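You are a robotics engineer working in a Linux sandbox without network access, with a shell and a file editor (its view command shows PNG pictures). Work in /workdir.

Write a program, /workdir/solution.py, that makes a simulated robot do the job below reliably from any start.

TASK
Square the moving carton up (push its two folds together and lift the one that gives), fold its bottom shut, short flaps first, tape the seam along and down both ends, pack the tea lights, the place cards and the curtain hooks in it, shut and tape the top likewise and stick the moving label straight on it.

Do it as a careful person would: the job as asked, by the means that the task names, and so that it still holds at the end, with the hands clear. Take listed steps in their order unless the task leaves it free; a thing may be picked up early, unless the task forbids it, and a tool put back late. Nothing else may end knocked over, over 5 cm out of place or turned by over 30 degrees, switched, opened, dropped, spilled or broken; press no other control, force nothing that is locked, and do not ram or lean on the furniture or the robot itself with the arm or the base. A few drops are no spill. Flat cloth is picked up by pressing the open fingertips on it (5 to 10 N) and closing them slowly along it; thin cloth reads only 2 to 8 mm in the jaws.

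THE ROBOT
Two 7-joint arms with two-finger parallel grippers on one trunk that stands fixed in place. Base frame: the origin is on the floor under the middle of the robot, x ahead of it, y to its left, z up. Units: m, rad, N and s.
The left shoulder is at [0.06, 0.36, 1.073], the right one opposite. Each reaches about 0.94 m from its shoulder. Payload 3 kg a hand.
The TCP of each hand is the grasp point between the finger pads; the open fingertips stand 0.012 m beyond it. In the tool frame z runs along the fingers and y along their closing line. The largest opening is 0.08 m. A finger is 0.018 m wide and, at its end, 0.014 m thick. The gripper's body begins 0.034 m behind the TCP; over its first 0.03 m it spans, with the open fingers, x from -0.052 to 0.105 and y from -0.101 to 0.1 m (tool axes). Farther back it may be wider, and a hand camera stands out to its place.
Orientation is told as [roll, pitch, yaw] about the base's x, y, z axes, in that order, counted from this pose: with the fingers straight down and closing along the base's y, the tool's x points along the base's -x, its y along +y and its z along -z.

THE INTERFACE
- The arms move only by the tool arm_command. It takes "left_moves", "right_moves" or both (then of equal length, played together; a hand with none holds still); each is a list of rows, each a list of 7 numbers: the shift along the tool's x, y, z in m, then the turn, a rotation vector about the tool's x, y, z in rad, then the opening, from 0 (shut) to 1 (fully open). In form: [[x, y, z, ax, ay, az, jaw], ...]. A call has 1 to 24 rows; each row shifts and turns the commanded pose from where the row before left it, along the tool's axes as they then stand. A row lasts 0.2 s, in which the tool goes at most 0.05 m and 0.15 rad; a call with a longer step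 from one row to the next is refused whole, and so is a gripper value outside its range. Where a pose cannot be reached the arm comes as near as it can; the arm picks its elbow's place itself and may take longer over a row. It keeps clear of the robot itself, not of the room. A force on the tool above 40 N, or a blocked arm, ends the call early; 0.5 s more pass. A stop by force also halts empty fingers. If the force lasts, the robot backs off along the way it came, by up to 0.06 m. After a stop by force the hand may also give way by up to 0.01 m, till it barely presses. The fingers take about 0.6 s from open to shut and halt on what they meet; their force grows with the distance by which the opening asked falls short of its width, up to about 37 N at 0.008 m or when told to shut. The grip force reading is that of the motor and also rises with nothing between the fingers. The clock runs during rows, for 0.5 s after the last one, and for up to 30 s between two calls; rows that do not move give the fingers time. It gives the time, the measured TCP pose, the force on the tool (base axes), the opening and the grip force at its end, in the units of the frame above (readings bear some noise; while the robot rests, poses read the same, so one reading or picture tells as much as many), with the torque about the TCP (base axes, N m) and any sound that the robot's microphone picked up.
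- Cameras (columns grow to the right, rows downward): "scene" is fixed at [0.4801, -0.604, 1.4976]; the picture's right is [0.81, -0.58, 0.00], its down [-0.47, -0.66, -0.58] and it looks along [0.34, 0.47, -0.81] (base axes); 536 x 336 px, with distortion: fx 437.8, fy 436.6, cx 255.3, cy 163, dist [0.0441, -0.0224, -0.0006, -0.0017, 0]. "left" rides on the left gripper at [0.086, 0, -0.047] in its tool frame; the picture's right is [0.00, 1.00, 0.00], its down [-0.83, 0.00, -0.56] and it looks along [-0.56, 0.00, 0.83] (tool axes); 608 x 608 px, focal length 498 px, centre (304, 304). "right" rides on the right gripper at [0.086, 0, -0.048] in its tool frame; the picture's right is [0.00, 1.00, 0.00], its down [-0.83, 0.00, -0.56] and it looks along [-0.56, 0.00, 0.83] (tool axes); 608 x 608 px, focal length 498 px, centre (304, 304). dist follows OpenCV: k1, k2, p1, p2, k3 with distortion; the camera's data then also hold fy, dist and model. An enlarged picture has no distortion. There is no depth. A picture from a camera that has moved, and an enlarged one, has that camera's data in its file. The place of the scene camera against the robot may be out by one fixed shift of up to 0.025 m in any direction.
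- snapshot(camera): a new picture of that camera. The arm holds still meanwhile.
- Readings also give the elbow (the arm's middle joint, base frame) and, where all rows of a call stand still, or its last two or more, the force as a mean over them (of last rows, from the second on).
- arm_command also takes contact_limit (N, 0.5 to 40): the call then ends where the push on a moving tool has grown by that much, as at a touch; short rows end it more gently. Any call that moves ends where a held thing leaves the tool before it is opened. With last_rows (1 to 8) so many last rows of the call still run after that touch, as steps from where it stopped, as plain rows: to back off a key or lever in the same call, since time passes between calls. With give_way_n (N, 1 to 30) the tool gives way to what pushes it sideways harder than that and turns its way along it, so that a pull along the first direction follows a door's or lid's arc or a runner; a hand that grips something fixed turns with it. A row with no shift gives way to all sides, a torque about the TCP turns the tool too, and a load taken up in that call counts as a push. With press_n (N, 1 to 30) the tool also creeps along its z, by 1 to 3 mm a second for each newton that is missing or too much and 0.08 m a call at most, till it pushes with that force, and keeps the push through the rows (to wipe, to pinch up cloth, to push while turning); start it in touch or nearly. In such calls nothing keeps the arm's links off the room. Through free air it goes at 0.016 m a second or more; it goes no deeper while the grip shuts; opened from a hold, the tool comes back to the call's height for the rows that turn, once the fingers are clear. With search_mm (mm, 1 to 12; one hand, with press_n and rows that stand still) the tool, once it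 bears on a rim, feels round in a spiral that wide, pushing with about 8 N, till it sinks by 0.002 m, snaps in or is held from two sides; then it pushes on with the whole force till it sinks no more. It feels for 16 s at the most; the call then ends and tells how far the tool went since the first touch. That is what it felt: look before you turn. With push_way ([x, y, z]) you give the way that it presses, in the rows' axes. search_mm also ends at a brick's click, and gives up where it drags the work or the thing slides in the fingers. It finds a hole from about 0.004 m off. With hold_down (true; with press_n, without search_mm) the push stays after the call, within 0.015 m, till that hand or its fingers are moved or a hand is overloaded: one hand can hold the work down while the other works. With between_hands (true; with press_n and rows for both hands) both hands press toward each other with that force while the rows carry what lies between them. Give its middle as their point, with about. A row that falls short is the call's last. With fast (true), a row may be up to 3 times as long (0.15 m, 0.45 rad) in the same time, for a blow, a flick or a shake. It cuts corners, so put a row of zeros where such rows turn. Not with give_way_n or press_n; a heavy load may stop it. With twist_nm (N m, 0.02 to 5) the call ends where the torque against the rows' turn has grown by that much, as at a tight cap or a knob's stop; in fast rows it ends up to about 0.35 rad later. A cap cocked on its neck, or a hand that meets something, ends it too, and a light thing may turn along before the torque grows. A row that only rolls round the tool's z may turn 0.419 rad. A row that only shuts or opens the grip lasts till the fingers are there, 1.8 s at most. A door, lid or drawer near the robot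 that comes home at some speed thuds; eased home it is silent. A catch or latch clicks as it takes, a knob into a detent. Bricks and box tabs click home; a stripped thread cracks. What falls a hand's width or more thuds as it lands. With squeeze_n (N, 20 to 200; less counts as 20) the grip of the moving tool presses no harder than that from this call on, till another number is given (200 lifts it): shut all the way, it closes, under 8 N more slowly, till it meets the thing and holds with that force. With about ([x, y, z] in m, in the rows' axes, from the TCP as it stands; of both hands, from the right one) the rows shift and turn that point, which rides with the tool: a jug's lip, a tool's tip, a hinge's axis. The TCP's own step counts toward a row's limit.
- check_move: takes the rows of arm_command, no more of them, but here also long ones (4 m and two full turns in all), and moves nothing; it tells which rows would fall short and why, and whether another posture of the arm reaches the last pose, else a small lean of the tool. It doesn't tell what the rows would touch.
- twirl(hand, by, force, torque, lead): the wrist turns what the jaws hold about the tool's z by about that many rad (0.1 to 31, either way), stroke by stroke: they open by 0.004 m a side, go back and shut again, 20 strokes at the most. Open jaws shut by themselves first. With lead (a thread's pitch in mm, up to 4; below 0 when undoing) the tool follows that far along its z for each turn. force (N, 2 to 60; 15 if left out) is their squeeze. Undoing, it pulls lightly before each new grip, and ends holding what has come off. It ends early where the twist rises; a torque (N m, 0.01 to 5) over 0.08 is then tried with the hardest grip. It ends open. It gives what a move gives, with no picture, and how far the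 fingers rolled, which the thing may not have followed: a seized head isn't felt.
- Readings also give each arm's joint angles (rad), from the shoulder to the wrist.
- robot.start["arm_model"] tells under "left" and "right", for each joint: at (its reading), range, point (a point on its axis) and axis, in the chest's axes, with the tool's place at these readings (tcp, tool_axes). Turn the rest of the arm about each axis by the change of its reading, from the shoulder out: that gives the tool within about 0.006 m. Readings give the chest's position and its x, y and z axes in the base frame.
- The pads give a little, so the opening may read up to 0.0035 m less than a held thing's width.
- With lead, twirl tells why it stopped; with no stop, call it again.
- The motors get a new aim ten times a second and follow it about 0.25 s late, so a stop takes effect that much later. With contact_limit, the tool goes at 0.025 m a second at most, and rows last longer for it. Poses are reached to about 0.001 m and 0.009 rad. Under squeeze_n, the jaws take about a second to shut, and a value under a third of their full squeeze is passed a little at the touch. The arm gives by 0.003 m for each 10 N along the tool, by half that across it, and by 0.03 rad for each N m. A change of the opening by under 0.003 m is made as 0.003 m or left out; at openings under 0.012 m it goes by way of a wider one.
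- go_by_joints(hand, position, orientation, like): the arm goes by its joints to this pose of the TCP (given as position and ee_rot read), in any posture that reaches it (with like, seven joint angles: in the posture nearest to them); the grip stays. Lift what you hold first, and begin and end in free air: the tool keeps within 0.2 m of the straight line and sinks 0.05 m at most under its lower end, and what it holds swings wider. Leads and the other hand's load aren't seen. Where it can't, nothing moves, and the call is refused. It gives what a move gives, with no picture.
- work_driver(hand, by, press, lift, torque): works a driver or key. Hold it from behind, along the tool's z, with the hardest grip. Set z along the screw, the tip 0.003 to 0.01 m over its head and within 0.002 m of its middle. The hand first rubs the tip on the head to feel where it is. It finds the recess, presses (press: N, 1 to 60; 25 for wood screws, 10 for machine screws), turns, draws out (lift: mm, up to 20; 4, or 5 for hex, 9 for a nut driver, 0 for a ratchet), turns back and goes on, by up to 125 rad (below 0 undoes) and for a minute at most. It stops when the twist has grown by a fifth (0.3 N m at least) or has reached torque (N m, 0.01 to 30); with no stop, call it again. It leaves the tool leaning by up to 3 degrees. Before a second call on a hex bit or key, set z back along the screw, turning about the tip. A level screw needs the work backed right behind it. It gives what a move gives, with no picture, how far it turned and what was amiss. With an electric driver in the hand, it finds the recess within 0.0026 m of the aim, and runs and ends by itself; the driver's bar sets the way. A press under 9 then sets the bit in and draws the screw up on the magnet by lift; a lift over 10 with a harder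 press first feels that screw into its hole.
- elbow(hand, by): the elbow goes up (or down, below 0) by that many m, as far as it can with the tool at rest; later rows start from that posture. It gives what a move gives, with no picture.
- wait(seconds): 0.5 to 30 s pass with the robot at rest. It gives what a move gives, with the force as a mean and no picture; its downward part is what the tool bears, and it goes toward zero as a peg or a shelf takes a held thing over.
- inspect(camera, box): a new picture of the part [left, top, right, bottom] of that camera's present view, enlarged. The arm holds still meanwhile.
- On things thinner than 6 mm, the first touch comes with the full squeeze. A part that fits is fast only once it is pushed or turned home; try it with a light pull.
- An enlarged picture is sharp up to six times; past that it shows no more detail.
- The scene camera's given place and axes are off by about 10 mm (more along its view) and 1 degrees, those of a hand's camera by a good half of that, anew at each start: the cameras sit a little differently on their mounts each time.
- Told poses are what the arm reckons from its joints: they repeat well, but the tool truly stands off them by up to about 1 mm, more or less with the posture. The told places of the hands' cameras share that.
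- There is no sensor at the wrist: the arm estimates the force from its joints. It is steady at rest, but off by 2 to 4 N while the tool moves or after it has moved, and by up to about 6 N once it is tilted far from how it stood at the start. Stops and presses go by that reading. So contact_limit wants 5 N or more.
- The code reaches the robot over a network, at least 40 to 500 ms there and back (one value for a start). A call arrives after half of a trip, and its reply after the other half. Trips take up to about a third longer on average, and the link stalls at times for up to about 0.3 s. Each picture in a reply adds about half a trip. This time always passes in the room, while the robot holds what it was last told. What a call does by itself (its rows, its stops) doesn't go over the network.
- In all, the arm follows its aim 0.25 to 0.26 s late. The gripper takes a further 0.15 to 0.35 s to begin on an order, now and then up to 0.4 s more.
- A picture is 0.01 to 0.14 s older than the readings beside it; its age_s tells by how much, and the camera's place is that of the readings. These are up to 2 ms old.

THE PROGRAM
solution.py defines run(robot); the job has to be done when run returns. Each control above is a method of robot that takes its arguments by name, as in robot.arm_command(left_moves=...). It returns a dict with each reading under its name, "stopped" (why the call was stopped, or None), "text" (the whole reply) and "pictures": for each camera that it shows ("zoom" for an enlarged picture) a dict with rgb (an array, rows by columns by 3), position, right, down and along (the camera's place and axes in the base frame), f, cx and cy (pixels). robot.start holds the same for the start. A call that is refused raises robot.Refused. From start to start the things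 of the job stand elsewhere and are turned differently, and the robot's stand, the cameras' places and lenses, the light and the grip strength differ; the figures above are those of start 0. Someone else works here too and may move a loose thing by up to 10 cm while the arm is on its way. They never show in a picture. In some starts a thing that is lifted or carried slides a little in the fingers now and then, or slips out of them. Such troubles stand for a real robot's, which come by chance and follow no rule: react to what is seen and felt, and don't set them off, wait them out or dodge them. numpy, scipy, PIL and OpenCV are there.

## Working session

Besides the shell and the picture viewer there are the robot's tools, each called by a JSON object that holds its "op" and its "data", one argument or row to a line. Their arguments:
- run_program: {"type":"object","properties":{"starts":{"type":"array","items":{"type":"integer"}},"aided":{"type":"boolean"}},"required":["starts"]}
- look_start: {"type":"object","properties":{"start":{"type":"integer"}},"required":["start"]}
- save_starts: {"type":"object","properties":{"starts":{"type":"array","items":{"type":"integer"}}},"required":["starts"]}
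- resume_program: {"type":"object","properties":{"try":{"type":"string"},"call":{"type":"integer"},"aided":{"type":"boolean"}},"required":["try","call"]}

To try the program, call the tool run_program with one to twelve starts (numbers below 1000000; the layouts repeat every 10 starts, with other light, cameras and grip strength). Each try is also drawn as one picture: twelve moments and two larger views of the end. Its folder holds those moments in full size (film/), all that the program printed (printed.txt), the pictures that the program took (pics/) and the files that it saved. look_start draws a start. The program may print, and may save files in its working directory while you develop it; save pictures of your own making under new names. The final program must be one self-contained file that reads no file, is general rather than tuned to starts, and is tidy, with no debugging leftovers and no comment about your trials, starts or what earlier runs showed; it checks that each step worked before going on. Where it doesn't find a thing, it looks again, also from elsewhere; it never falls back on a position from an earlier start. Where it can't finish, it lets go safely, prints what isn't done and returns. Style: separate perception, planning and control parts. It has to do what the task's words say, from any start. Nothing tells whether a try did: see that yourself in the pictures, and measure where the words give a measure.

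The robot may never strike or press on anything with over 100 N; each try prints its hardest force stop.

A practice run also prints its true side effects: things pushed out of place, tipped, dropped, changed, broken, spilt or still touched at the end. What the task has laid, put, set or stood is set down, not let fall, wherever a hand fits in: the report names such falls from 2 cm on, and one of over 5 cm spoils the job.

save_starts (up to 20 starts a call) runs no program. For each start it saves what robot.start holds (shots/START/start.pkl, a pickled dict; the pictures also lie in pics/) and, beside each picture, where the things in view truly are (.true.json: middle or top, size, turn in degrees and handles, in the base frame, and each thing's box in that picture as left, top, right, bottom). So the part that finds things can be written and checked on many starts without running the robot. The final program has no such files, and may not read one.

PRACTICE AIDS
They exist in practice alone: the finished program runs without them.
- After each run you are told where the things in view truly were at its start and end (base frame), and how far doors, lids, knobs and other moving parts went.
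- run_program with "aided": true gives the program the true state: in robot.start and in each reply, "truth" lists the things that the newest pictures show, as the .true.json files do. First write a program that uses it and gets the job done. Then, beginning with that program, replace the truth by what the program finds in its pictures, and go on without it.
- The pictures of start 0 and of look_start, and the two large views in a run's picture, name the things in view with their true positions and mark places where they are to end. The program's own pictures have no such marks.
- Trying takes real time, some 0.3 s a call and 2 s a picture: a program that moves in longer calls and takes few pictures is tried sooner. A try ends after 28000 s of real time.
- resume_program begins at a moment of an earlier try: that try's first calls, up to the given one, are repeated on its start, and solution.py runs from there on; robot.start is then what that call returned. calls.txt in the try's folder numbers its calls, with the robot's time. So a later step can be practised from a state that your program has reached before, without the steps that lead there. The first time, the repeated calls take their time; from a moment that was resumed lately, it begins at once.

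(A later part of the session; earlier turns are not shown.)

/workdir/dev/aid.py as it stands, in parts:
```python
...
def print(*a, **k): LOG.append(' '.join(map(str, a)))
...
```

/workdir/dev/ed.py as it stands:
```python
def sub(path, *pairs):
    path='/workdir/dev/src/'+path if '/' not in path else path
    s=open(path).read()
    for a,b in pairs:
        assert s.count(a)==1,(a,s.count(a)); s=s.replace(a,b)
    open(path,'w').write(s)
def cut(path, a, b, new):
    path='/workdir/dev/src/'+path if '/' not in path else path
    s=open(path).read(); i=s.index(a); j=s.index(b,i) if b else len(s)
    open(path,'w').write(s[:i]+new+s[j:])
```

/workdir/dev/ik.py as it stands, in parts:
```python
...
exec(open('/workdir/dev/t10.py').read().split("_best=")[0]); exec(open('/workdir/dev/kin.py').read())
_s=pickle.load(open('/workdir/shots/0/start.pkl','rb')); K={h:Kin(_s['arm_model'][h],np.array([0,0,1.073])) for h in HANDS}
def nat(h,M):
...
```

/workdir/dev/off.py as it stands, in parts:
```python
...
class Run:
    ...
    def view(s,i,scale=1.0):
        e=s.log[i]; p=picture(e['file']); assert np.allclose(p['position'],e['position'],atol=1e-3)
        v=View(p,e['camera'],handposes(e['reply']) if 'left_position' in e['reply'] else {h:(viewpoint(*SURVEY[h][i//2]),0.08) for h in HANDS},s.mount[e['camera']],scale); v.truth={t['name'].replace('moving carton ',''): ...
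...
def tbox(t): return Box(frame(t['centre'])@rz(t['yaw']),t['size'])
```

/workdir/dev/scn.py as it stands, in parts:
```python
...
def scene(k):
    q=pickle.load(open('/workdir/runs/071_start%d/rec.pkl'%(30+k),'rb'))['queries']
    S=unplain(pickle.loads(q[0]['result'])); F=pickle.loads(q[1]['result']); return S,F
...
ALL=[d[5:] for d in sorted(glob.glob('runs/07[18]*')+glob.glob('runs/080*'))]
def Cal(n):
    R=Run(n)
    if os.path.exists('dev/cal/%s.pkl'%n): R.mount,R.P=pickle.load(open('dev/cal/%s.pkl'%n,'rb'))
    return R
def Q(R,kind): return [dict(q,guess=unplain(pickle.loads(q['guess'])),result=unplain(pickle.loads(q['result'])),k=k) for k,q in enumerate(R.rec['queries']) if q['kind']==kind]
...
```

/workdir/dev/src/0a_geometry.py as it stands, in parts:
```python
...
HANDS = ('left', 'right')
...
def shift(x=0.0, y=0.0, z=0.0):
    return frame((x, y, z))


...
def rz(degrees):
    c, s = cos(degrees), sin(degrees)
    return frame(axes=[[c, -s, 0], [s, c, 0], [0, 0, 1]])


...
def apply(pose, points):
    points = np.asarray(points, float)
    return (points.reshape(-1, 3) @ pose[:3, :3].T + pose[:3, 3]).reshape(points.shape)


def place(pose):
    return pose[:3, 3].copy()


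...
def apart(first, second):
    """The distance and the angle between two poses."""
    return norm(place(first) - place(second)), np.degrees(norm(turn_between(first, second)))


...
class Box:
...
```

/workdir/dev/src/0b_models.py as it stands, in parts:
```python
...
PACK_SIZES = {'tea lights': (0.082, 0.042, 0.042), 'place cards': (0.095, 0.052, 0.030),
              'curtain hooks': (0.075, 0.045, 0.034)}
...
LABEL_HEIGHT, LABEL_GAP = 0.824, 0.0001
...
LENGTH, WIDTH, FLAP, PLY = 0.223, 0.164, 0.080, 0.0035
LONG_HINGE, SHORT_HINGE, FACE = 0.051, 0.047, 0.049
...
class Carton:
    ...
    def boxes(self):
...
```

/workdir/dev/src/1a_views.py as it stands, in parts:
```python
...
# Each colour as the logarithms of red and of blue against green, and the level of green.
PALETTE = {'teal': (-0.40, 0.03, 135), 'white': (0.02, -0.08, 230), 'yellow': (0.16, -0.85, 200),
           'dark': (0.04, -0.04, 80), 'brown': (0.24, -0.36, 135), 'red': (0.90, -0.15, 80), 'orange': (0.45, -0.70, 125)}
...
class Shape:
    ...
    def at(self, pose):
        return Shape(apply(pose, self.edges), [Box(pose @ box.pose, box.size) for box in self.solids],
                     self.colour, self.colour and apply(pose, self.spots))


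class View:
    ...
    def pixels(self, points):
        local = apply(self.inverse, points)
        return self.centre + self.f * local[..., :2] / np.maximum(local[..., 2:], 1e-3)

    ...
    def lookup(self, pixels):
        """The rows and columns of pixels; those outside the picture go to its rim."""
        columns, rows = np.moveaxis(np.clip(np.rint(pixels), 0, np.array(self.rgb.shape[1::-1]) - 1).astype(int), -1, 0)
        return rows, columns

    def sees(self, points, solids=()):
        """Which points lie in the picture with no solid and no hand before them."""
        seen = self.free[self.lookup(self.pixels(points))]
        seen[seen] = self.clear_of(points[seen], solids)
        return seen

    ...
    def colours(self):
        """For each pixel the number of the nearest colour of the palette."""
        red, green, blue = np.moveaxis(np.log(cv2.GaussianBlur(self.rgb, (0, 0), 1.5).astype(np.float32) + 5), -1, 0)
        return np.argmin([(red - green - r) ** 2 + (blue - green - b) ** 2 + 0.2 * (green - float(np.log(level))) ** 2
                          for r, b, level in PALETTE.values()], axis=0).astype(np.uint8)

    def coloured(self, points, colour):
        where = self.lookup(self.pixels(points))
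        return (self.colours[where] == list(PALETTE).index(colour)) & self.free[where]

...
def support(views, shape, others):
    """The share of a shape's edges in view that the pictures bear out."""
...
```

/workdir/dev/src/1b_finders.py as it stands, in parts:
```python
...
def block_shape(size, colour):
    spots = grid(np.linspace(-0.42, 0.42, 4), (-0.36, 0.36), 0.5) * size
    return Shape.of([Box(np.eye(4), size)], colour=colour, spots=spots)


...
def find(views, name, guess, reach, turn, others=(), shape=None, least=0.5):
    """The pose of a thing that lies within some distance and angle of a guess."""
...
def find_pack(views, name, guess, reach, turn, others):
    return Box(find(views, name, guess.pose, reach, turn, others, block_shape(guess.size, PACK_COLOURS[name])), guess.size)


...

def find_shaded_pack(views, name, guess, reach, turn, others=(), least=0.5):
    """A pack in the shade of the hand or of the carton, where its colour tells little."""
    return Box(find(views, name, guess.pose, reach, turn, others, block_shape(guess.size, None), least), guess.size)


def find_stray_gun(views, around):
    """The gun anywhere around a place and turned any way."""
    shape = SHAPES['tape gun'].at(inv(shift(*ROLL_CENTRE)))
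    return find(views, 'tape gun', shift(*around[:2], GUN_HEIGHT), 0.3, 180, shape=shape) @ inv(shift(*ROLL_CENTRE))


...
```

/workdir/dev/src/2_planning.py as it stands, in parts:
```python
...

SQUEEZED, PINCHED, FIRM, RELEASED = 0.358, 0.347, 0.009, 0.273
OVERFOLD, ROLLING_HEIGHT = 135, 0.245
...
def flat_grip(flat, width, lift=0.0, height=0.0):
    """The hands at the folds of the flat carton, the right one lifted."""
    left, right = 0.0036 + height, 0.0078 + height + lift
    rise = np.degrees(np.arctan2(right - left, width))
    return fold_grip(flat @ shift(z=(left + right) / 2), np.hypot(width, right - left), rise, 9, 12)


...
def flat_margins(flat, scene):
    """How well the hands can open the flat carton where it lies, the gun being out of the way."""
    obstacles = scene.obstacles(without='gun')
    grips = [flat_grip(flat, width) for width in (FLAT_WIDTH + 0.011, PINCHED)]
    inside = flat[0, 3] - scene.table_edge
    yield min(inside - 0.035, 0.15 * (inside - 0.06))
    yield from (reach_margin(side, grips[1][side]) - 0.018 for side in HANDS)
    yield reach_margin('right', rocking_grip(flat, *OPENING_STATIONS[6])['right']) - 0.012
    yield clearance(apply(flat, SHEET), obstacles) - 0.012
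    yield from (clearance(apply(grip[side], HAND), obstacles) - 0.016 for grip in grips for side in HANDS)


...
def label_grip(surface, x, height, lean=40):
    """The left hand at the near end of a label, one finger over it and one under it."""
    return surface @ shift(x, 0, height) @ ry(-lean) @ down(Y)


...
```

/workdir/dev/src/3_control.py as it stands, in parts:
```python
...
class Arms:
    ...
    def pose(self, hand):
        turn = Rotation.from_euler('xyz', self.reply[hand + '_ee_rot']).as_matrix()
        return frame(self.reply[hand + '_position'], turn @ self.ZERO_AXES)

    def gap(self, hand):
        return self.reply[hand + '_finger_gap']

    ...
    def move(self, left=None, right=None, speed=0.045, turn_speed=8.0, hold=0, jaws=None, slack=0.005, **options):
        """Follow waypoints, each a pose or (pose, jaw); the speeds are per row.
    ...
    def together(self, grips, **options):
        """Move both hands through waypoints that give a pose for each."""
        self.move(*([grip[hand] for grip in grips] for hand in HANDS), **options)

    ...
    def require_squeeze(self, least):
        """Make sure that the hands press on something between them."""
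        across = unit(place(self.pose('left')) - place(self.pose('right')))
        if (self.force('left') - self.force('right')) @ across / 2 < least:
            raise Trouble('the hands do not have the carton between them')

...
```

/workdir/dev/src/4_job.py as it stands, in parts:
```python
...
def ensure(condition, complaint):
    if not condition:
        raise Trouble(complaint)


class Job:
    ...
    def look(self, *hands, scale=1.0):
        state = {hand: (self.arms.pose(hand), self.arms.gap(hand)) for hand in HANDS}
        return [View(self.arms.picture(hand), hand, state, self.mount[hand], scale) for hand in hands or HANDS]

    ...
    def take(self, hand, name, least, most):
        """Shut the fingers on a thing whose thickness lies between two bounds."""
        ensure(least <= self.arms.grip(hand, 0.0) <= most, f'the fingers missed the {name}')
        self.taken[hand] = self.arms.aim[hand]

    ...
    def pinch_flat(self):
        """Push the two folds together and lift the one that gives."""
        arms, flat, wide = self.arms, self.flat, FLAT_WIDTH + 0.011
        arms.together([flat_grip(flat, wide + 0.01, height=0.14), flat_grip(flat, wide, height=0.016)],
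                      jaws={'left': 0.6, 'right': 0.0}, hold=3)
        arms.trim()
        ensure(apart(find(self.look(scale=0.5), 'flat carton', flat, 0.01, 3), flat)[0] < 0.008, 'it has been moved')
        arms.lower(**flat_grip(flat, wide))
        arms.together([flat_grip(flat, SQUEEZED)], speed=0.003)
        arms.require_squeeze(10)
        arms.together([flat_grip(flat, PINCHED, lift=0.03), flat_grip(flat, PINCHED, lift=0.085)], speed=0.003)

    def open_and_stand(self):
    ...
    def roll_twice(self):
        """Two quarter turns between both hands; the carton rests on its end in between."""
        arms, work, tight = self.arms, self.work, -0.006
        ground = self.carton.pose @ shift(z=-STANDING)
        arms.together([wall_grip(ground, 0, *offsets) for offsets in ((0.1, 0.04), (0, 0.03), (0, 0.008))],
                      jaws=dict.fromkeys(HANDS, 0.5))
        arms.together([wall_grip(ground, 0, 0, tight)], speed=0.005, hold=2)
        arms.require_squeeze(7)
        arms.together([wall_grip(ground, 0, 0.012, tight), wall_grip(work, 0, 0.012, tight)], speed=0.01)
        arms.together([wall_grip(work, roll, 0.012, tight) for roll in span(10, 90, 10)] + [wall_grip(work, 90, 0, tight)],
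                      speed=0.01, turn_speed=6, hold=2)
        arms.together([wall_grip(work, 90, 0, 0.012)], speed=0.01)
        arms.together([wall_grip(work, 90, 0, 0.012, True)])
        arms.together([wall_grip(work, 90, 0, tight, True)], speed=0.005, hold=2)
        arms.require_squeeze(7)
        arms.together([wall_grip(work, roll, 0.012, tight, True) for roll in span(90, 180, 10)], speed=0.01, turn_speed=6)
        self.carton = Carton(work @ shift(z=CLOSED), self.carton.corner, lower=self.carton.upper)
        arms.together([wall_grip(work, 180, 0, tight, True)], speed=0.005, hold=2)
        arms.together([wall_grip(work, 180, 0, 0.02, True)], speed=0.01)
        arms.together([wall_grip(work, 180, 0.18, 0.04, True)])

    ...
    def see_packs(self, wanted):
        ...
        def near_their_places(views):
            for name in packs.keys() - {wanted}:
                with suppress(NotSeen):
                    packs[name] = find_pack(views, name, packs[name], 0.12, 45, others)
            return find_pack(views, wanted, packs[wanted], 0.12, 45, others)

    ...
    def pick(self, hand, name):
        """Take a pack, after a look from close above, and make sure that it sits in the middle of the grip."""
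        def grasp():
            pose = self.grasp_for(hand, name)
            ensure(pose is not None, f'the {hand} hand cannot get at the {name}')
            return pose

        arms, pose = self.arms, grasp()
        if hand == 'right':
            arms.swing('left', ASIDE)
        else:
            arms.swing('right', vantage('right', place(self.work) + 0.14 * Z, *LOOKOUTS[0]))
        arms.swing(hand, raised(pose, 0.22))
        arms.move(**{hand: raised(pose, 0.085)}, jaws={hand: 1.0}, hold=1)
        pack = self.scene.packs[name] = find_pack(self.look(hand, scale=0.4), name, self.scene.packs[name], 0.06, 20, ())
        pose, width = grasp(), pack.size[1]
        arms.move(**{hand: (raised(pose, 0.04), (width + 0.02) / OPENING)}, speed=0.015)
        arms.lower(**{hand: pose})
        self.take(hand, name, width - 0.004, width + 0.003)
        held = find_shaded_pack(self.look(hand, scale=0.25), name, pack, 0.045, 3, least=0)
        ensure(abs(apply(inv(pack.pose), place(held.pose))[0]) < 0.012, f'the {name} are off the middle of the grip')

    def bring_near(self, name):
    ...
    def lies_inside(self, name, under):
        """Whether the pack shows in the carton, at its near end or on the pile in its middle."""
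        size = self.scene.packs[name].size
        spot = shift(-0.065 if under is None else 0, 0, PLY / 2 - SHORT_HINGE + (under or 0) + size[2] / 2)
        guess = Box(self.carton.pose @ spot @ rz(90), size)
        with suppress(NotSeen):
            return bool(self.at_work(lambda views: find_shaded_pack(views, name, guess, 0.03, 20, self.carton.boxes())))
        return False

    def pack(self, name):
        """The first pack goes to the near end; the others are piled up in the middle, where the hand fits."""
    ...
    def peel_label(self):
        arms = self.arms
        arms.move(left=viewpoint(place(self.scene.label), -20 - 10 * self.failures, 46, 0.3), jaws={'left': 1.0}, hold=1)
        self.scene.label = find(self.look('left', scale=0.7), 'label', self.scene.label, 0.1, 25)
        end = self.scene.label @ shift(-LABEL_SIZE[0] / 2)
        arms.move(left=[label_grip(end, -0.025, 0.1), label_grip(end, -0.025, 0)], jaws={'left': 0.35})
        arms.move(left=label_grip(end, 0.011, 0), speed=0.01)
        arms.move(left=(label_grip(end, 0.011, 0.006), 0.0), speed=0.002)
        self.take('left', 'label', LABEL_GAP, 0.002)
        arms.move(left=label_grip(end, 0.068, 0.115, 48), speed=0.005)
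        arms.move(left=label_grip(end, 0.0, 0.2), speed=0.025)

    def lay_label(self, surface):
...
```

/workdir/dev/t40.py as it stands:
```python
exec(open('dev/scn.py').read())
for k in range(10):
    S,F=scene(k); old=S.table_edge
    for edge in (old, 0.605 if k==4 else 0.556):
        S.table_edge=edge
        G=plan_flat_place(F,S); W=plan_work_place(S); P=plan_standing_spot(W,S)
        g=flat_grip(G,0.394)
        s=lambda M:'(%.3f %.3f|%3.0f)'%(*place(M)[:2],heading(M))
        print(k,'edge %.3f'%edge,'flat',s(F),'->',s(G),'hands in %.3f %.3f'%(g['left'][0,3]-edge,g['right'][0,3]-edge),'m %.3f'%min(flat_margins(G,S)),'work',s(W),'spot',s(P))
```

{"op": "resume_program", "data": {
  "try": "082_start66",
  "call": 50,
  "aided": true
}}

```text
start 66: the program ran to its end; ended at 132 s after 16 calls; force stops 0; side effects: moving carton right is still touched; moving carton back is still touched; moving carton left is still touched; picture: runs/084_start66/film.png
truly, at the start (base frame, m): moving carton middle [0.717, -0.151, 0.742], turned -67.0 degrees; tea lights middle [0.668, 0.057, 0.77], turned -5.0 degrees; moving carton inside top [0.676, -0.168, 0.823], turned -67.0 degrees; place cards middle [0.642, 0.176, 0.764], turned -91.0 degrees; curtain hooks middle [0.727, 0.175, 0.766], turned -82.0 degrees; moving label middle [0.859, 0.132, 0.824], turned -87.0 degrees; moving carton left bottom flap middle [0.625, -0.156, 0.748], turned to 0.0 degrees (shut 90.0, open 0.0); moving carton front bottom flap middle [0.633, -0.186, 0.742], turned to 0.0 degrees (shut 90.0, open 0.0); moving carton back bottom flap middle [0.694, -0.333, 0.751], turned to 0.0 degrees (shut 90.0, open 0.0); moving carton left wall middle [0.706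, -0.123, 0.748], turned to 2.0 degrees (shut 90.0, open 0.0); moving carton right bottom flap middle [0.71, -0.36, 0.745], turned to -0.0 degrees (shut 90.0, open 0.0); moving carton back wall middle [0.779, -0.298, 0.751], turned to 178.0 degrees (shut 90.0, open 0.0); moving carton left top flap middle [0.787, -0.089, 0.748], turned to 0.0 degrees (shut 90.0, open 0.0); moving carton front top flap middle [0.802, -0.116, 0.742], turned to 0.0 degrees (shut 90.0, open 0.0); moving carton back top flap middle [0.863, -0.263, 0.751], turned to 0.0 degrees (shut 90.0, open 0.0); black felt board middle [0.779, 0.138, 0.744], turned -87.0 degrees
truly, at the end (base frame, m): moving carton middle [0.621, -0.183, 0.742], turned -68.0 degrees; tea lights middle [0.668, 0.057, 0.77], turned -5.0 degrees; moving carton inside top [0.58, -0.2, 0.824], turned -68.0 degrees; place cards middle [0.642, 0.176, 0.764], turned -91.0 degrees; curtain hooks middle [0.727, 0.175, 0.766], turned -82.0 degrees; moving carton left wall middle [0.604, -0.141, 0.791], turned to 34.6 degrees (shut 90.0, open 0.0); moving carton left top flap middle [0.685, -0.108, 0.791], turned to 0.0 degrees (shut 90.0, open 0.0); moving carton back wall middle [0.671, -0.305, 0.836], turned to 145.4 degrees (shut 90.0, open 0.0); moving carton left bottom flap middle [0.523, -0.174, 0.791], turned to 0.0 degrees (shut 90.0, open 0.0); moving carton right bottom flap middle [0.606, -0.38, 0.787], turned to -0.0 degrees (shut 90.0, open 0.0); moving carton back top flap middle [0.755, -0.271, 0.836], turned to 0.0 degrees (shut 90.0, open 0.0); moving carton front top flap middle [0.706, -0.149, 0.742], turned to 0.0 degrees (shut 90.0, open 0.0); moving carton back bottom flap middle [0.586, -0.339, 0.836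], turned to 0.0 degrees (shut 90.0, open 0.0); moving carton front bottom flap middle [0.537, -0.217, 0.742], turned to 0.0 degrees (shut 90.0, open 0.0); red tape gun middle [0.77, -0.564, 0.769], turned 11.0 degrees; black felt board middle [0.779, 0.138, 0.744], turned -87.0 degrees
truly, parts that move: moving carton left bottom flap turns from 90 (shut) to 0 (open) degrees: 0 at the start, 0 to 0 on the way, 0 at the end; moving carton front bottom flap turns from 90 (shut) to 0 (open) degrees: 0 at the start, 0 to 0.1 on the way, 0 at the end; moving carton back bottom flap turns from 90 (shut) to 0 (open) degrees: 0 at the start, 0 to 0 on the way, 0 at the end; moving carton left wall turns from 90 (shut) to 0 (open) degrees: 2 at the start, 2 to 34.6 on the way, 34.6 at the end; moving carton right bottom flap turns from 90 (shut) to 0 (open) degrees: -0 at the start, -0 to -0 on the way, -0 at the end; moving carton back wall turns from 90 (shut) to 0 (open) degrees: 178 at the start, 145.4 to 178 on the way, 145.4 at the end; moving carton left top flap turns from 90 (shut) to 0 (open) degrees: 0 at the start, 0 to 0 on the way, 0 at the end; moving carton front top flap turns from 90 (shut) to 0 (open) degrees: 0 at the start, 0 to 0.1 on the way, 0 at the end
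FAILED | CRASH RuntimeError() [('persist', 1439), ('square_up', 1588), ('pinch_flat', 2120)]
```

```bash
cd /workdir && grep -v "#" runs/084_start66/log.txt | sed 's/array//g' | cut -c1-220
```

```text
== 2 square the carton up (call 50, 111 s)
    [(([ 0.573, -0.058,  0.754]), ([-6.5, 12.6,  4.5])), (([ 0.722, -0.431,  0.76 ]), ([  6.2, -10.6,  -0.1]))] [0.616, -0.17, 0.742] 0 2.2
    [(([ 0.574, -0.058,  0.754]), ([-9.1, 15.8,  6.1])), (([ 0.722, -0.43 ,  0.776]), ([  5.5, -14.1,   1.2]))] [0.617, -0.17, 0.742] 0 7.8
    [(([ 0.575, -0.059,  0.754]), ([-7.3, 15.4,  5.2])), (([ 0.721, -0.429,  0.79 ]), ([  5.8, -11.4,   1.1]))] [0.618, -0.172, 0.742] 0 13.3
    [(([ 0.576, -0.062,  0.754]), ([-6.3, 16.1,  3.1])), (([ 0.72 , -0.427,  0.807]), ([  6.6, -10.8,   3.6]))] [0.619, -0.174, 0.742] 0 19.5
    [(([ 0.576, -0.064,  0.754]), ([-5.4, 11.9,  1.1])), (([ 0.72 , -0.424,  0.821]), ([ 4.4, -8.1,  4.2]))] [0.62, -0.177, 0.742] 0 25.1
    [(([ 0.577, -0.067,  0.754]), ([-3.3,  7. , -0.5])), (([ 0.719, -0.42 ,  0.836]), ([ 3.6, -4.9,  1.8]))] [0.621, -0.18, 0.742] 0 30.9
    [(([ 0.577, -0.07 ,  0.754]), ([-3. ,  5.7, -1. ])), (([ 0.718, -0.417,  0.845]), ([ 2.6, -1.8,  1.2]))] [0.621, -0.183, 0.742] 0 34.6
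CRASH RuntimeError() [('persist', 1439), ('square_up', 1588), ('pinch_flat', 2120)]
```

```bash
cd /workdir && export OMP_NUM_THREADS=1 OPENBLAS_NUM_THREADS=1 && cat dev/ed.py && python3 - <<'EOF'
exec(open('dev/ed.py').read())
sub('2_planning',
 ("SQUEEZED, PINCHED, FIRM, RELEASED = 0.358,", "SQUEEZED, PINCHED, FIRM, RELEASED = 0.364,"),
 ("""    inside = flat[0, 3] - scene.table_edge
    yield min(inside - 0.035, 0.15 * (inside - 0.06))
""","""    inside = flat[0, 3] - scene.table_edge
    yield min(inside - 0.035, 0.15 * (inside - 0.06))
    yield from (0.1 * (grips[0][side][0, 3] - scene.table_edge - 0.05) for side in HANDS)
"""))
sub('4_job',
 ("""        arms.require_squeeze(10)
        arms.together([flat_grip(flat, PINCHED, lift=0.03), flat_grip(flat, PINCHED, lift=0.085)], speed=0.003)
""","""        arms.require_squeeze(7)
        arms.together([flat_grip(flat, PINCHED, lift=0.085)], speed=0.003)
"""),
 ("""        ensure(apart(find(self.look(scale=0.5), 'flat carton', flat, 0.01, 3), flat)[0] < 0.008, 'it has been moved')
""","""        found = find(self.look(scale=0.5), 'flat carton', flat, 0.01, 3, least=0.4)
        ensure(apart(found, flat)[0] < 0.01, 'it has been moved')
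"""))
import pickle
m=pickle.load(open('shots/0/start.pkl','rb'))['arm_model']['left']
print(m['range'])
EOF
python3 dev/t40.py | grep -E "0.556|0.605"
```

```text
def sub(path, *pairs):
    path='/workdir/dev/src/'+path if '/' not in path else path
    s=open(path).read()
    for a,b in pairs:
        assert s.count(a)==1,(a,s.count(a)); s=s.replace(a,b)
    open(path,'w').write(s)
def cut(path, a, b, new):
    path='/workdir/dev/src/'+path if '/' not in path else path
    s=open(path).read(); i=s.index(a); j=s.index(b,i) if b else len(s)
    open(path,'w').write(s[:i]+new+s[j:])
0 edge 0.556 flat (0.732 -0.207| -4) -> (0.722 -0.227| -4) hands in 0.181 0.152 m 0.007 work (0.660 -0.220| -5) spot (0.660 -0.260|  0)
1 edge 0.556 flat (0.732 -0.220| -3) -> (0.672 -0.320| -3) hands in 0.127 0.105 m 0.002 work (0.660 -0.220| -5) spot (0.660 -0.280|  0)
2 edge 0.556 flat (0.755 -0.310|  0) -> (0.615 -0.400|  0) hands in 0.059 0.059 m -0.000 work (0.650 -0.240| -5) spot (0.650 -0.360|  0)
3 edge 0.556 flat (0.724 -0.256|  7) -> (0.714 -0.296|  7) hands in 0.132 0.183 m 0.004 work (0.660 -0.220| -5) spot (0.660 -0.250|  0)
4 edge 0.605 flat (0.791 -0.355| -4) -> (0.651 -0.385|  6) hands in 0.025 0.068 m -0.002 work (0.670 -0.280| -2) spot (0.670 -0.390|  5)
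5 edge 0.556 flat (0.736 -0.159| 11) -> (0.656 -0.189| 11) hands in 0.061 0.140 m 0.003 work (0.660 -0.220| -5) spot (0.660 -0.220|  0)
6 edge 0.556 flat (0.748 -0.225| 23) -> (0.638 -0.245| 23) hands in 0.001 0.164 m 0.001 work (0.660 -0.220| -5) spot (0.660 -0.280|  0)
7 edge 0.556 flat (0.722 -0.317| -8) -> (0.622 -0.397|  2) hands in 0.059 0.073 m 0.001 work (0.640 -0.260| -5) spot (0.640 -0.370|  0)
8 edge 0.556 flat (0.703 -0.299| -5) -> (0.693 -0.279| -5) hands in 0.155 0.119 m 0.002 work (0.650 -0.220| -2) spot (0.650 -0.310|  0)
9 edge 0.556 flat (0.726 -0.211|  1) -> (0.746 -0.231|  1) hands in 0.187 0.194 m 0.000 work (0.660 -0.220| -5) spot (0.660 -0.280|  0)Traceback (most recent call last):
  File "<stdin>", line 2, in <module>
  File "<string>", line 3, in sub
FileNotFoundError: [Errno 2] No such file or directory: '/workdir/dev/src/2_planning'
```

```bash
cd /workdir && export OMP_NUM_THREADS=1 OPENBLAS_NUM_THREADS=1 && python3 - <<'EOF'
exec(open('dev/ed.py').read())
sub('2_planning.py',
 ("SQUEEZED, PINCHED, FIRM, RELEASED = 0.358,", "SQUEEZED, PINCHED, FIRM, RELEASED = 0.364,"),
 ("""    inside = flat[0, 3] - scene.table_edge
    yield min(inside - 0.035, 0.15 * (inside - 0.06))
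""","""    inside = flat[0, 3] - scene.table_edge
    yield min(inside - 0.035, 0.15 * (inside - 0.06))
    yield from (0.1 * (grips[0][side][0, 3] - scene.table_edge - 0.05) for side in HANDS)
"""))
sub('4_job.py',
 ("""        arms.require_squeeze(10)
        arms.together([flat_grip(flat, PINCHED, lift=0.03), flat_grip(flat, PINCHED, lift=0.085)], speed=0.003)
""","""        arms.require_squeeze(7)
        arms.together([flat_grip(flat, PINCHED, lift=0.085)], speed=0.003)
"""),
 ("""        ensure(apart(find(self.look(scale=0.5), 'flat carton', flat, 0.01, 3), flat)[0] < 0.008, 'it has been moved')
""","""        found = find(self.look(scale=0.5), 'flat carton', flat, 0.01, 3, least=0.4)
        ensure(apart(found, flat)[0] < 0.01, 'it has been moved')
"""))
import pickle
m=pickle.load(open('shots/0/start.pkl','rb'))['arm_model']['left']
print(m['range'])
EOF
python3 dev/t40.py | grep -E "0.556|0.605" | sed -n 5,7p; grep -v "^   #" runs/082_start60/log.txt | sed -n '/== 12/,/== 15/p' | cut -c1-170;  grep -v "^   #" runs/082_start65/log.txt | sed -n '/== 12/,/== 15/p' | cut -c1-170
```

```text
[[-2.86234, 2.86234], [-1.72788, 1.72788], [-2.86234, 2.86234], [0.10472, 3.03687], [-2.86234, 2.86234], [-0.57596, 3.12414], [-3.64774, 2.07694]]
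4 edge 0.605 flat (0.791 -0.355| -4) -> (0.651 -0.385|  6) hands in 0.025 0.068 m -0.003 work (0.670 -0.280| -2) spot (0.670 -0.390|  5)
5 edge 0.556 flat (0.736 -0.159| 11) -> (0.656 -0.189| 11) hands in 0.061 0.140 m 0.001 work (0.660 -0.220| -5) spot (0.660 -0.220|  0)
6 edge 0.556 flat (0.748 -0.225| 23) -> (0.668 -0.245| 18) hands in 0.048 0.177 m -0.000 work (0.660 -0.220| -5) spot (0.660 -0.280|  0)
== 12 pack the tea lights (call 218, 651 s)
  place cards p53 r0.12 s0.80 moved (0 -0 0.0) err (-1 1 -0.2)
  curtain hooks p53 r0.12 s0.75 moved (0 -0 0.1) err (-1 1 -0.0)
  tea lights p53 r0.12 s0.74 moved (0 -0 -0.2) err (-0 1 -0.6)
  tea lights p54 r0.06 s0.72 moved (2 -2 0.6) err (1 -1 0.0)
  tea lights p55 r0.04 s0.60 moved (-0 -0 0.5) err (1 -1 0.5)
  carton p56,57 s0.70 (0.666 -0.220 0.793|-3) moved (5 -2 0.6) c88 [ -1  -2 -32 -27] err (2 0 0.7) c-0 [0, '', -1, 0] tilt 89
  tea lights p58,59 r0.03 s0.75 moved (-2 10 0.9) err (0 0 0.6)
== 13 pack the place cards (call 239, 705 s)
  curtain hooks p60 r0.12 s0.77 moved (-0 0 -0.1) err (-1 1 -0.1)
  place cards p60 r0.12 s0.80 moved (0 0 -0.0) err (-1 1 -0.2)
  place cards p61 r0.06 s0.78 moved (2 -2 0.0) err (1 -2 -0.2)
  place cards p62 r0.04 s0.70 moved (1 0 0.7) err (2 -2 0.5)
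  carton p63,64 s0.68 (0.666 -0.220 0.793|-3) moved (-0 0 -0.0) c88 [ -1  -2 -33 -27] err (1 -0 0.7) c-0 [-1, '', -2, 0] tilt 89
  place cards p65,66 r0.03 s0.71 moved (2 17 0.1) err (-2 -3 -0.3)
== 14 pack the curtain hooks (call 260, 758 s)
  curtain hooks p67 r0.12 s0.77 moved (0 -0 -0.0) err (-0 1 -0.2)
  curtain hooks p68 r0.06 s0.75 moved (-0 -1 0.0) err (-1 -1 -0.2)
  curtain hooks p69 r0.04 s0.55 moved (-0 -1 -0.6) err (-0 -2 -0.7)
  curtain hooks p70 r0.06 s0.75 moved (2 -1 0.3) err (1 -1 0.1)
  curtain hooks p71 r0.04 s0.64 moved (1 -1 0.1) err (1 -2 0.2)
  carton p72,73 s0.67 (0.666 -0.220 0.793|-3) moved (-0 0 0.1) c88 [ -1  -2 -32 -27] err (1 -0 0.8) c-1 [0, '', -1, 1] tilt 89
  curtain hooks p74,75 r0.03 s0.79 moved (3 1 -0.5) err (-0 -0 -0.7)
== 15 fold the far short top flap (call 293, 835 s)
== 12 pack the tea lights (call 237, 689 s)
  place cards p57 r0.12 s0.81 moved (0 -0 -0.0) err (0 0 -0.4)
  curtain hooks p57 r0.12 s0.77 moved (0 -0 -0.1) err (0 -1 -0.4)
  tea lights p57 r0.12 s0.75 moved (-0 2 0.3) err (-1 0 0.0)
  tea lights p58 r0.06 s0.73 moved (-2 1 0.2) err (-3 1 0.2)
  tea lights p59 r0.04 s0.61 moved (-0 0 0.9) err (-2 1 1.1)
  carton p60,61 s0.74 (0.662 -0.226 0.793|-6) moved (3 -3 -0.1) c90 [  0  -1 -29 -30] err (-1 -2 -0.6) c+0 [0, '', -1, 0] tilt 90
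  tea lights p62,63 r0.03 s0.70 moved (-2 -5 -2.3) err (-0 -1 -2.9)
== 13 pack the place cards (call 258, 741 s)
  curtain hooks p64 r0.12 s0.78 moved (-0 -0 -0.0) err (-0 -1 -0.4)
  place cards p64 r0.12 s0.81 moved (-0 0 -0.0) err (-0 0 -0.4)
  place cards p65 r0.06 s0.79 moved (1 -1 0.0) err (1 -1 -0.4)
   !! #265 something is in the way of the hand ['lower:1317', 'pick:1847', 'bring_near:1859'] [-0.5  0.8  0.7  2.  -1.   0.6 -0.7] [ 1.  -0.7 -0.9  2.1 -0.4  1.4 -0.7]
Could not pack the place cards: something is in the way of the hand
  carton p66,67 s0.73 (0.662 -0.226 0.793|-6) moved (-0 -0 0.0) c90 [  0  -1 -29 -30] err (-1 -2 -0.6) c+0 [0, '', -1, 0] tilt 90
  place cards p68,69 r0.03 s0.54 moved (-8 7 0.2) err (-24 -404 -3.4)
== 14 pack the curtain hooks (call 278, 780 s)
  curtain hooks p70 r0.12 s0.76 moved (0 0 -0.0) err (0 -1 -0.5)
  curtain hooks p71 r0.06 s0.76 moved (1 -1 0.0) err (1 -1 -0.4)
   !! #285 something is in the way of the hand ['lower:1317', 'pick:1847', 'bring_near:1859'] [-0.7  1.2  1.   1.7 -0.9  0.5 -1. ] [ 1.  -0.7 -0.9  2.1 -0.4  1.4 -0.7]
Could not pack the curtain hooks: something is in the way of the hand
  carton p72,73 s0.72 (0.662 -0.226 0.793|-6) moved (0 0 0.1) c90 [ -1  -1 -26 -30] err (-1 -2 -0.5) c+0 [-1, '', 1, 0] tilt 90
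  curtain hooks p74,75 r0.03 s0.52 moved (-22 2 -0.1) err (-99 -457 -13.7)
== 15 fold the far short top flap (call 298, 818 s)
```

```bash
cd /workdir && export OMP_NUM_THREADS=1 OPENBLAS_NUM_THREADS=1 && cat > dev/t41.py <<'EOF'
exec(open('dev/scn.py').read())
from collections import Counter
names=list(PALETTE)
for n in ALL+['082_start60']:
    try: R=Cal(n)
    except Exception as e: continue
    qs=Q(R,'carton'); done=set(); out=[]
    for q in qs:
        if len(q['views'])<2 or q['result'] is None or q['result'].pose[2,3]>0.84: continue
        C=q['result']
        if max(C.upper)>20: continue
        tr={}
        for i in q['views']: tr.update({t['name']:t for t in R.log[i]['truth'] or []})
        ins=[k for k in PACK_SIZES if k in tr and np.all(abs(apply(inv(C.pose),tr[k]['centre']))<(0.11,0.08,0.06))]
        for k in ins:
            if k in done: continue
            done.add(k); b=tbox(tr[k]); b=Box(b.pose,PACK_SIZES[k]); sh=block_shape(b.size,'x').at(b.pose); c=Counter(); px=[]
            for i in q['views']:
                v=R.view(i); p=sh.spots[v.sees(sh.spots,C.boxes())]
                c.update(names[j] for j in v.colours[v.lookup(v.pixels(p))]); px+=list(v.rgb[v.lookup(v.pixels(p))])
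            out.append('%s %s %s'%(k[:3],dict(c),np.median(px,axis=0).astype(int) if px else ''))
    if out: print(n,*out)
EOF
python3 dev/t41.py 2>&1 | sed "s/'//g" | cut -c1-210
```

```text
071_start32 tea {dark: 1, teal: 11} [ 81 120 118]
071_start38 tea {teal: 13} [ 78 115 117] pla {white: 16} [188 173 147] cur {yellow: 16} [216 172  71]
078_start41 tea {teal: 12, dark: 1} [ 70 109 110]
078_start42 tea {teal: 11} [ 89 124 123] pla {brown: 6, white: 10} [211 187 153] cur {yellow: 16} [243 188  71]
078_start43 tea {teal: 12} [ 68 102 110] pla {white: 13, dark: 1} [183 171 152] cur {yellow: 16} [219 177  75]
078_start45 tea {dark: 1, teal: 12} [ 96 135 137] pla {white: 14} [199 183 153] cur {yellow: 16} [222 179  73]
078_start47 tea {teal: 13} [ 73 109 109] pla {brown: 4, white: 12} [204 184 150] cur {yellow: 16} [233 185  76]
078_start48 tea {teal: 11} [64 93 93] pla {brown: 10, white: 4} [164 146 121] cur {yellow: 16} [186 146  61]
078_start49 tea {dark: 1, teal: 12} [ 73 106 107] pla {brown: 4, white: 12} [185 170 143] cur {yellow: 16} [216 170  70]
080_start50 tea {teal: 13} [ 74 110 111] pla {brown: 4, white: 12} [169 157 133] cur {yellow: 16} [188 151  61]
080_start51 tea {teal: 12, dark: 1} [ 76 111 113] pla {brown: 9, white: 7} [193 173 140] cur {yellow: 16} [229 171  71]
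080_start53 tea {teal: 12} [ 67 102 109] pla {white: 14} [179 165 144] cur {yellow: 16} [194 154  68]
080_start54 tea {teal: 11} [ 84 126 125] pla {brown: 7, white: 8} [200 176 143] cur {yellow: 16} [233 178  67]
080_start55 tea {teal: 8, dark: 4} [ 74 107 107]
080_start58 pla {brown: 6, white: 8} [189 167 136]
082_start60 tea {teal: 11, dark: 1} [ 85 126 132] pla {white: 12, brown: 2} [192 176 146] cur {yellow: 16} [222 181  79]
```

```bash
cd /workdir && export OMP_NUM_THREADS=1 OPENBLAS_NUM_THREADS=1 && cat > dev/t41.py <<'EOF'
exec(open('dev/scn.py').read())
PALETTE['white']=(0.04,-0.11,215)
SH=[0]
def require(views,name,shape,others,least):
    share = support(views, shape, others)
    hits = [view.coloured(shape.spots, shape.colour)[view.sees(shape.spots, others)] for view in views]
    SH[0]=(share,sum(map(np.sum, hits)) / max(sum(map(len, hits)), 3))
for n in ALL+['082_start60','082_start65']:
    try: R=Cal(n)
    except Exception as e: continue
    qs=Q(R,'carton'); seen=set(); out=[]
    for q in qs:
        if len(q['views'])<2 or q['result'] is None or q['result'].pose[2,3]>0.84: continue
        C=q['result']
        if max(C.upper)>20 or max(C.upper[2:])>-15: continue
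        tr={}
        for i in q['views']: tr.update({t['name']:t for t in R.log[i]['truth'] or []})
        ins=tuple(k for k in PACK_SIZES if k in tr and np.all(abs(apply(inv(C.pose),tr[k]['centre']))<(0.11,0.08,0.06)))
        if ins in seen: continue
        seen.add(ins); V=[R.view(i) for i in q['views']]; names=list(PACK_SIZES)
        for j in (len(ins)-1,len(ins)):
            if not 0<=j<3: continue
            k=names[j]; size=PACK_SIZES[k]; under=[None,0,0.028][j]
            spot = shift(-0.065 if under is None else 0, 0, PLY / 2 - SHORT_HINGE + (under or 0) + size[2] / 2)
            try: b=find_pack(V,k,Box(C.pose@spot@rz(90),size),0.07,90,C.boxes())
            except Exception as e: out.append(k[:3]+repr(e)[:30]); continue
            out.append('%s%s %.2f %.2f %s'%('+' if k in ins else '-',k[:3],*SH[0],'%.0f'%(1000*norm(place(b.pose)[:2]-tr[k]['centre'][:2])) if k in ins else ''))
    if out: print(n,*out,sep=' | ',flush=True)
EOF
time python3 dev/t41.py 2>&1 | sed "s/'//g" | cut -c1-210
```

```text
071_start32 | -tea 0.47 0.00  | +tea 0.76 0.92 1 | -pla 0.29 0.20 
071_start37 | -tea 0.37 0.00 
071_start38 | -tea 0.32 0.00  | +tea 0.78 1.00 0 | -pla 0.48 0.00  | +pla 0.72 1.00 2 | -cur 0.42 0.00  | +cur 0.81 1.00 1
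078_start41 | -tea 0.41 0.00  | +tea 0.73 0.92 3 | -pla 0.46 0.00 
078_start42 | -tea 0.44 0.00  | +tea 0.69 1.00 1 | -pla 0.48 0.00  | +pla 0.72 0.88 3 | -cur 0.44 0.00  | +cur 0.81 1.00 0
078_start43 | -tea 0.39 0.00  | +tea 0.76 1.00 1 | -pla 0.34 0.09  | +pla 0.76 1.00 4 | -cur 0.40 0.00  | +cur 0.77 1.00 1
078_start45 | -tea 0.44 0.00  | +tea 0.75 1.00 1 | -pla 0.46 0.00  | +pla 0.73 0.88 6 | -cur 0.43 0.00  | +cur 0.75 1.00 2
078_start47 | -tea 0.33 0.00  | +tea 0.69 1.00 1 | -pla 0.40 0.00  | +pla 0.72 1.00 4 | -cur 0.46 0.00  | +cur 0.80 1.00 0
078_start48 | -tea 0.50 0.00  | +tea 0.76 1.00 1 | -pla 0.47 0.00  | +pla 0.77 0.44 3 | -cur 0.47 0.00  | +cur 0.84 0.94 1
078_start49 | -tea 0.36 0.00  | +tea 0.80 1.00 1 | -pla 0.50 0.00  | +pla 0.75 0.94 3 | -cur 0.55 0.00  | +cur 0.83 1.00 1
080_start50 | -tea 0.40 0.00  | +tea 0.75 1.00 1 | -pla 0.45 0.00  | +pla 0.71 0.94 1 | -cur 0.46 0.00  | +cur 0.77 1.00 2
080_start51 | -tea 0.46 0.00  | +tea 0.80 0.92 1 | -pla 0.33 0.12  | +pla 0.76 0.75 2 | -cur 0.45 0.00  | +cur 0.83 1.00 0
080_start53 | -tea 0.47 0.00  | +tea 0.74 1.00 1 | -pla 0.38 0.00  | +pla 0.77 1.00 1 | -cur 0.43 0.00  | +cur 0.83 0.94 2
080_start54 | -tea 0.41 0.00  | +tea 0.78 1.00 1 | -pla 0.48 0.07  | +pla 0.77 0.75 4 | -cur 0.47 0.00  | +cur 0.84 1.00 2
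080_start55 | -tea 0.40 0.00  | +tea 0.74 0.85 1 | -pla 0.31 0.08 
080_start58 | -tea 0.43 0.00  | -tea 0.48 0.00  | +pla 0.79 0.69 1
082_start60 | -tea 0.39 0.00  | +tea 0.75 0.92 1 | -pla 0.45 0.00  | +pla 0.70 1.00 3 | -cur 0.44 0.00  | +cur 0.77 1.00 1
082_start65 | -tea 0.39 0.00  | +tea 0.63 0.91 1 | -pla 0.41 0.00 
real	0m29.621s
user	0m29.158s
sys	0m0.462s
```

```bash
cd /workdir && export OMP_NUM_THREADS=1 OPENBLAS_NUM_THREADS=1 && python3 - <<'EOF'
exec(open('dev/ed.py').read())
sub('1a_views.py',("'white': (0.02, -0.08, 230)","'white': (0.04, -0.11, 215)"))
cut('1b_finders.py','def find_shaded_pack','def find_stray_gun','''def find_gripped_pack(views, name, guess):
    """A pack between the fingers, in whose shade its colour tells little."""
    return find(views, name, guess.pose, 0.045, 3, shape=block_shape(guess.size, None), least=0)


''')
sub('4_job.py',
("""        held = find_shaded_pack(self.look(hand, scale=0.25), name, pack, 0.045, 3, least=0)
        ensure(abs(apply(inv(pack.pose), place(held.pose))[0]) < 0.012, f'the {name} are off the middle of the grip')
""","""        held = find_gripped_pack(self.look(hand, scale=0.25), name, pack)
        ensure(abs(apply(inv(pack.pose), place(held))[0]) < 0.012, f'the {name} are off the middle of the grip')
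"""),
("lambda views: find_shaded_pack(views, name, guess, 0.03, 20, self.carton.boxes())","lambda views: find_pack(views, name, guess, 0.07, 90, self.carton.boxes())"),
("packs[name] = find_pack(views, name, packs[name], 0.12, 45, others)","packs[name] = find_pack(views, name, packs[name], 0.12, 90, others)"),
("return find_pack(views, wanted, packs[wanted], 0.12, 45, others)","return find_pack(views, wanted, packs[wanted], 0.12, 90, others)"),
("self.scene.packs[name], 0.06, 20, ())","self.scene.packs[name], 0.06, 45, ())"),
("""        self.take('left', 'label', LABEL_GAP, 0.002)
        arms.move(left=label_grip(end, 0.068, 0.115, 48), speed=0.005)
        arms.move(left=label_grip(end, 0.0, 0.2), speed=0.025)
""","""        self.take('left', 'label', LABEL_GAP, 0.012)
        arms.move(left=label_grip(end, 0.068, 0.115, 48), speed=0.005)
        arms.move(left=label_grip(end, 0.0, 0.2), speed=0.025)
        ensure(arms.gap('left') >= LABEL_GAP, 'the label is not between the fingers')
"""))
EOF
head -20 dev/t31.py dev/t33.py dev/t28.py dev/t39.py | cut -c1-200; grep -v "^   #" runs/082_start60/log.txt | sed -n '/== 21/,$p' | cut -c1-200;  grep "gap" runs/082_start60/log.txt | tail -5
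```

```text
==> dev/t31.py <==
exec(open('dev/scn.py').read())
_req=require; LAST=[]
def require(views,name,shape,others,least=0.5):
    s=support(views,shape,others); c=1
    if shape.colour:
        hits=[view.coloured(shape.spots, shape.colour)[view.sees(shape.spots, others)] for view in views]; c=sum(map(np.sum,hits))/max(sum(map(len,hits)),3)
    LAST[:]=[s,c]
def e2(a,b,at=(0,0,0),per=360): d=apply(inv(b)@a,at)-at; return np.array([d[0]*1000,d[1]*1000,wrap(heading(a)-heading(b),per)])
if 't31' in sys.argv[0]:
  import collections; D=collections.defaultdict(list)
  def note(k,n,e,t0):
    D[k].append([*e,*LAST,time.time()-t0])
    if max(abs(e[:2]))>3.5 or abs(e[2])>3 or LAST[0]<0.58 or LAST[1]<0.6: print(' ',k,n,np.round(e,1),np.round(LAST,2))
  for n in ALL[int(sys.argv[1])::2]:
    R=Cal(n); S=Q(R,'scene')[0]['result']; o=[feeder_box(S.label)]
    for q in Q(R,'flat')[1:]:
        V=[R.view(i) for i in q['views']]; t=time.time(); note('flat',(n[-2:],q['k']),e2(find(V,'flat carton',q['guess'],0.12,20),q['result']),t)
    for q in Q(R,'gun'):
        if q['carried']: continue
        V=[R.view(i) for i in q['views']]; t=time.time(); note('gun',(n[-2:],q['k']),e2(find(V,'tape gun',q['guess'],0.12,30),q['result'],(*GRIP_SPOT,0)),t)

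==> dev/t33.py <==
exec(open('dev/t31.py').read())
for n in ALL[int(sys.argv[1])::2]:
    R=Run(n); R.mount={h:np.eye(4) for h in HANDS}; q=Q(R,'scene')[0]; S=q['result']; V=[R.view(i) for i in q['views']]; t=time.time()
    try: m,s,f=find_all(V)
    except Exception as e: print(n,repr(e)); continue
    F=Q(R,'flat')[0]['result']
    print(n[-2:],'edge %.3f'%s.table_edge,'%.3f'%(s.board.pose[0,3]-s.table_edge),'board',err(s.board.pose,S.board.pose,180),'flat',err(f,F),'gun',err(s.gun,S.gun),'label',err(s.label,S.label),*[err(s

==> dev/t28.py <==
exec(open('dev/t31.py').read())
for n in [a for a in ALL if a[-2:] in sys.argv[1:]]:
    R=Cal(n); S=Q(R,'scene')[0]['result']; tt=[]
    for q in Q(R,'carton'):
        V=[R.view(i) for i in q['views']]; t=time.time(); C=find_carton(V,replace(q['guess'],corner=100) if q['k']==Q(R,'carton')[0]['k'] else q['guess']); T=q['result']; tt.append((time.time()-t,LAST
        if max(apart(C.pose,T.pose)*np.array([1/0.0035,1/1.5]))>1 or abs(C.corner-T.corner)>3 or any(abs(C.upper[f]-a)>8 for f,a in q['seen'].items()) or LAST[0]<0.45: print(n[-2:],'%2d'%q['k'],R.log[
    print(n,len(tt),np.round(np.mean(tt,0),2))

==> dev/t39.py <==
exec(open('dev/scn.py').read())
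import resource
rss=lambda: resource.getrusage(resource.RUSAGE_SELF).ru_maxrss//1024
R=Run('082_start60'); R.mount={h:np.eye(4) for h in HANDS}; print('base',rss()); V=[R.view(i) for i in range(12)]; print('views',rss()); t=time.time()
mounts_by_features(V); print('sift',rss(),time.time()-t); t=time.time()
m,S,F=find_all(V); print('all',rss(),time.time()-t,place(F)); del V; t=time.time()
w=plan_work_place(S); sp=plan_standing_spot(w,S); g=plan_flat_place(F,S); plan_gun_place(S,[F,g],sp,w); print('plan',rss(),time.time()-t)
== 21 stick the label on (call 390, 1186 s)
  carton p92,93 s0.52 (0.665 -0.219 0.793|-3) moved (2 -1 0.9) c88 [90 90 90 90] err (0 1 -0.2) c-1 [0, '', 0, 0] tilt 90
  label p94 r0.10 s0.83 moved (-0 -1 -0.1) err (-0 -0 -0.3)
   !! #399 the fingers missed the label ['take:1507', 'peel_label:1905', 'label:1935'] [ 0.6  0.9 -0.4  1.7 -0.6 -0.  -0.6] [ 1.2 -0.8 -1.   2.1 -0.6  1.5 -0.6]
Could not stick the label on: the fingers missed the label
  carton p95,96 s0.52 (0.665 -0.219 0.793|-3) moved (-0 -0 0.2) c88 [90 90 90 90] err (-0 0 -0.0) c-0 [0, '', 0, 1] tilt 90
  carton p97,98 s0.52 (0.666 -0.219 0.793|-3) moved (1 0 -0.3) c88 [90 90 90 90] err (0 1 -0.3) c-0 [0, '', 0, 1] tilt 90
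  label p99 r0.10 s0.81 moved (1 -0 -0.3) err (-1 -0 0.4)
   !! #417 the fingers missed the label ['take:1507', 'peel_label:1905', 'label:1935'] [ 0.6  0.9 -0.4  1.7 -0.5 -0.  -0.7] [ 1.1 -0.8 -0.9  2.1 -0.5  1.5 -0.6]
Could not stick the label on: the fingers missed the label
  carton p100,101 s0.53 (0.665 -0.219 0.793|-3) moved (-1 -0 0.3) c88 [90 90 90 90] err (-0 0 0.0) c-0 [0, '', 0, 1] tilt 90
  carton p102,103 s0.51 (0.665 -0.219 0.793|-3) moved (1 0 -0.3) c88 [90 90 90 90] err (0 1 -0.2) c-1 [0, '', 0, 1] tilt 90
  label p104 r0.10 s0.81 moved (-0 0 0.2) err (-0 -0 -0.4)
   !! #435 the fingers missed the label ['take:1507', 'peel_label:1905', 'label:1935'] [ 0.6  0.9 -0.4  1.7 -0.4 -0.1 -0.7] [ 1.1 -0.7 -0.9  2.1 -0.5  1.4 -0.7]
Could not stick the label on: the fingers missed the label
   !! #436 the left hand fell short by 0.010 m and 2 degrees ['grip:1337', 'recover:1450'] [ 0.6  0.9 -0.4  1.7 -0.4 -0.1 -0.7] [ 1.1 -0.7 -0.9  2.1 -0.5  1.4 -0.7]
  carton p105,106 s0.52 (0.665 -0.219 0.793|-3) moved (-0 -0 0.2) c88 [90 90 90 90] err (-0 0 -0.1) c-0 [0, '', 0, 1] tilt 90
  carton p107,108 s0.52 (0.665 -0.219 0.793|-3) moved (0 0 -0.3) c88 [90 90 90 90] err (0 1 -0.3) c-1 [0, '', 0, 1] tilt 90
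  label p109 r0.10 s0.82 moved (1 -0 0.1) err (-1 0 -0.3)
   !! #452 the fingers missed the label ['take:1507', 'peel_label:1905', 'label:1935'] [ 0.6  0.9 -0.4  1.7 -0.3 -0.1 -0.8] [ 1.  -0.7 -0.9  2.1 -0.4  1.4 -0.7]
Could not stick the label on: the fingers missed the label
   #342 take:1507  r F[-5  0  6] e[0 0 1] gap 0.0218 
   #399 take:1507  l F[-2  1  3] e[2 0 5] gap 0.0029 
   #417 take:1507  l F[-1  2  3] e[1 0 7] gap 0.0034 
   #435 take:1507  l F[-6  6  5] e[-1  0  6] gap 0.0027 
   #452 take:1507  l F[-3  4  8] e[1 0 7] gap 0.0030 
```

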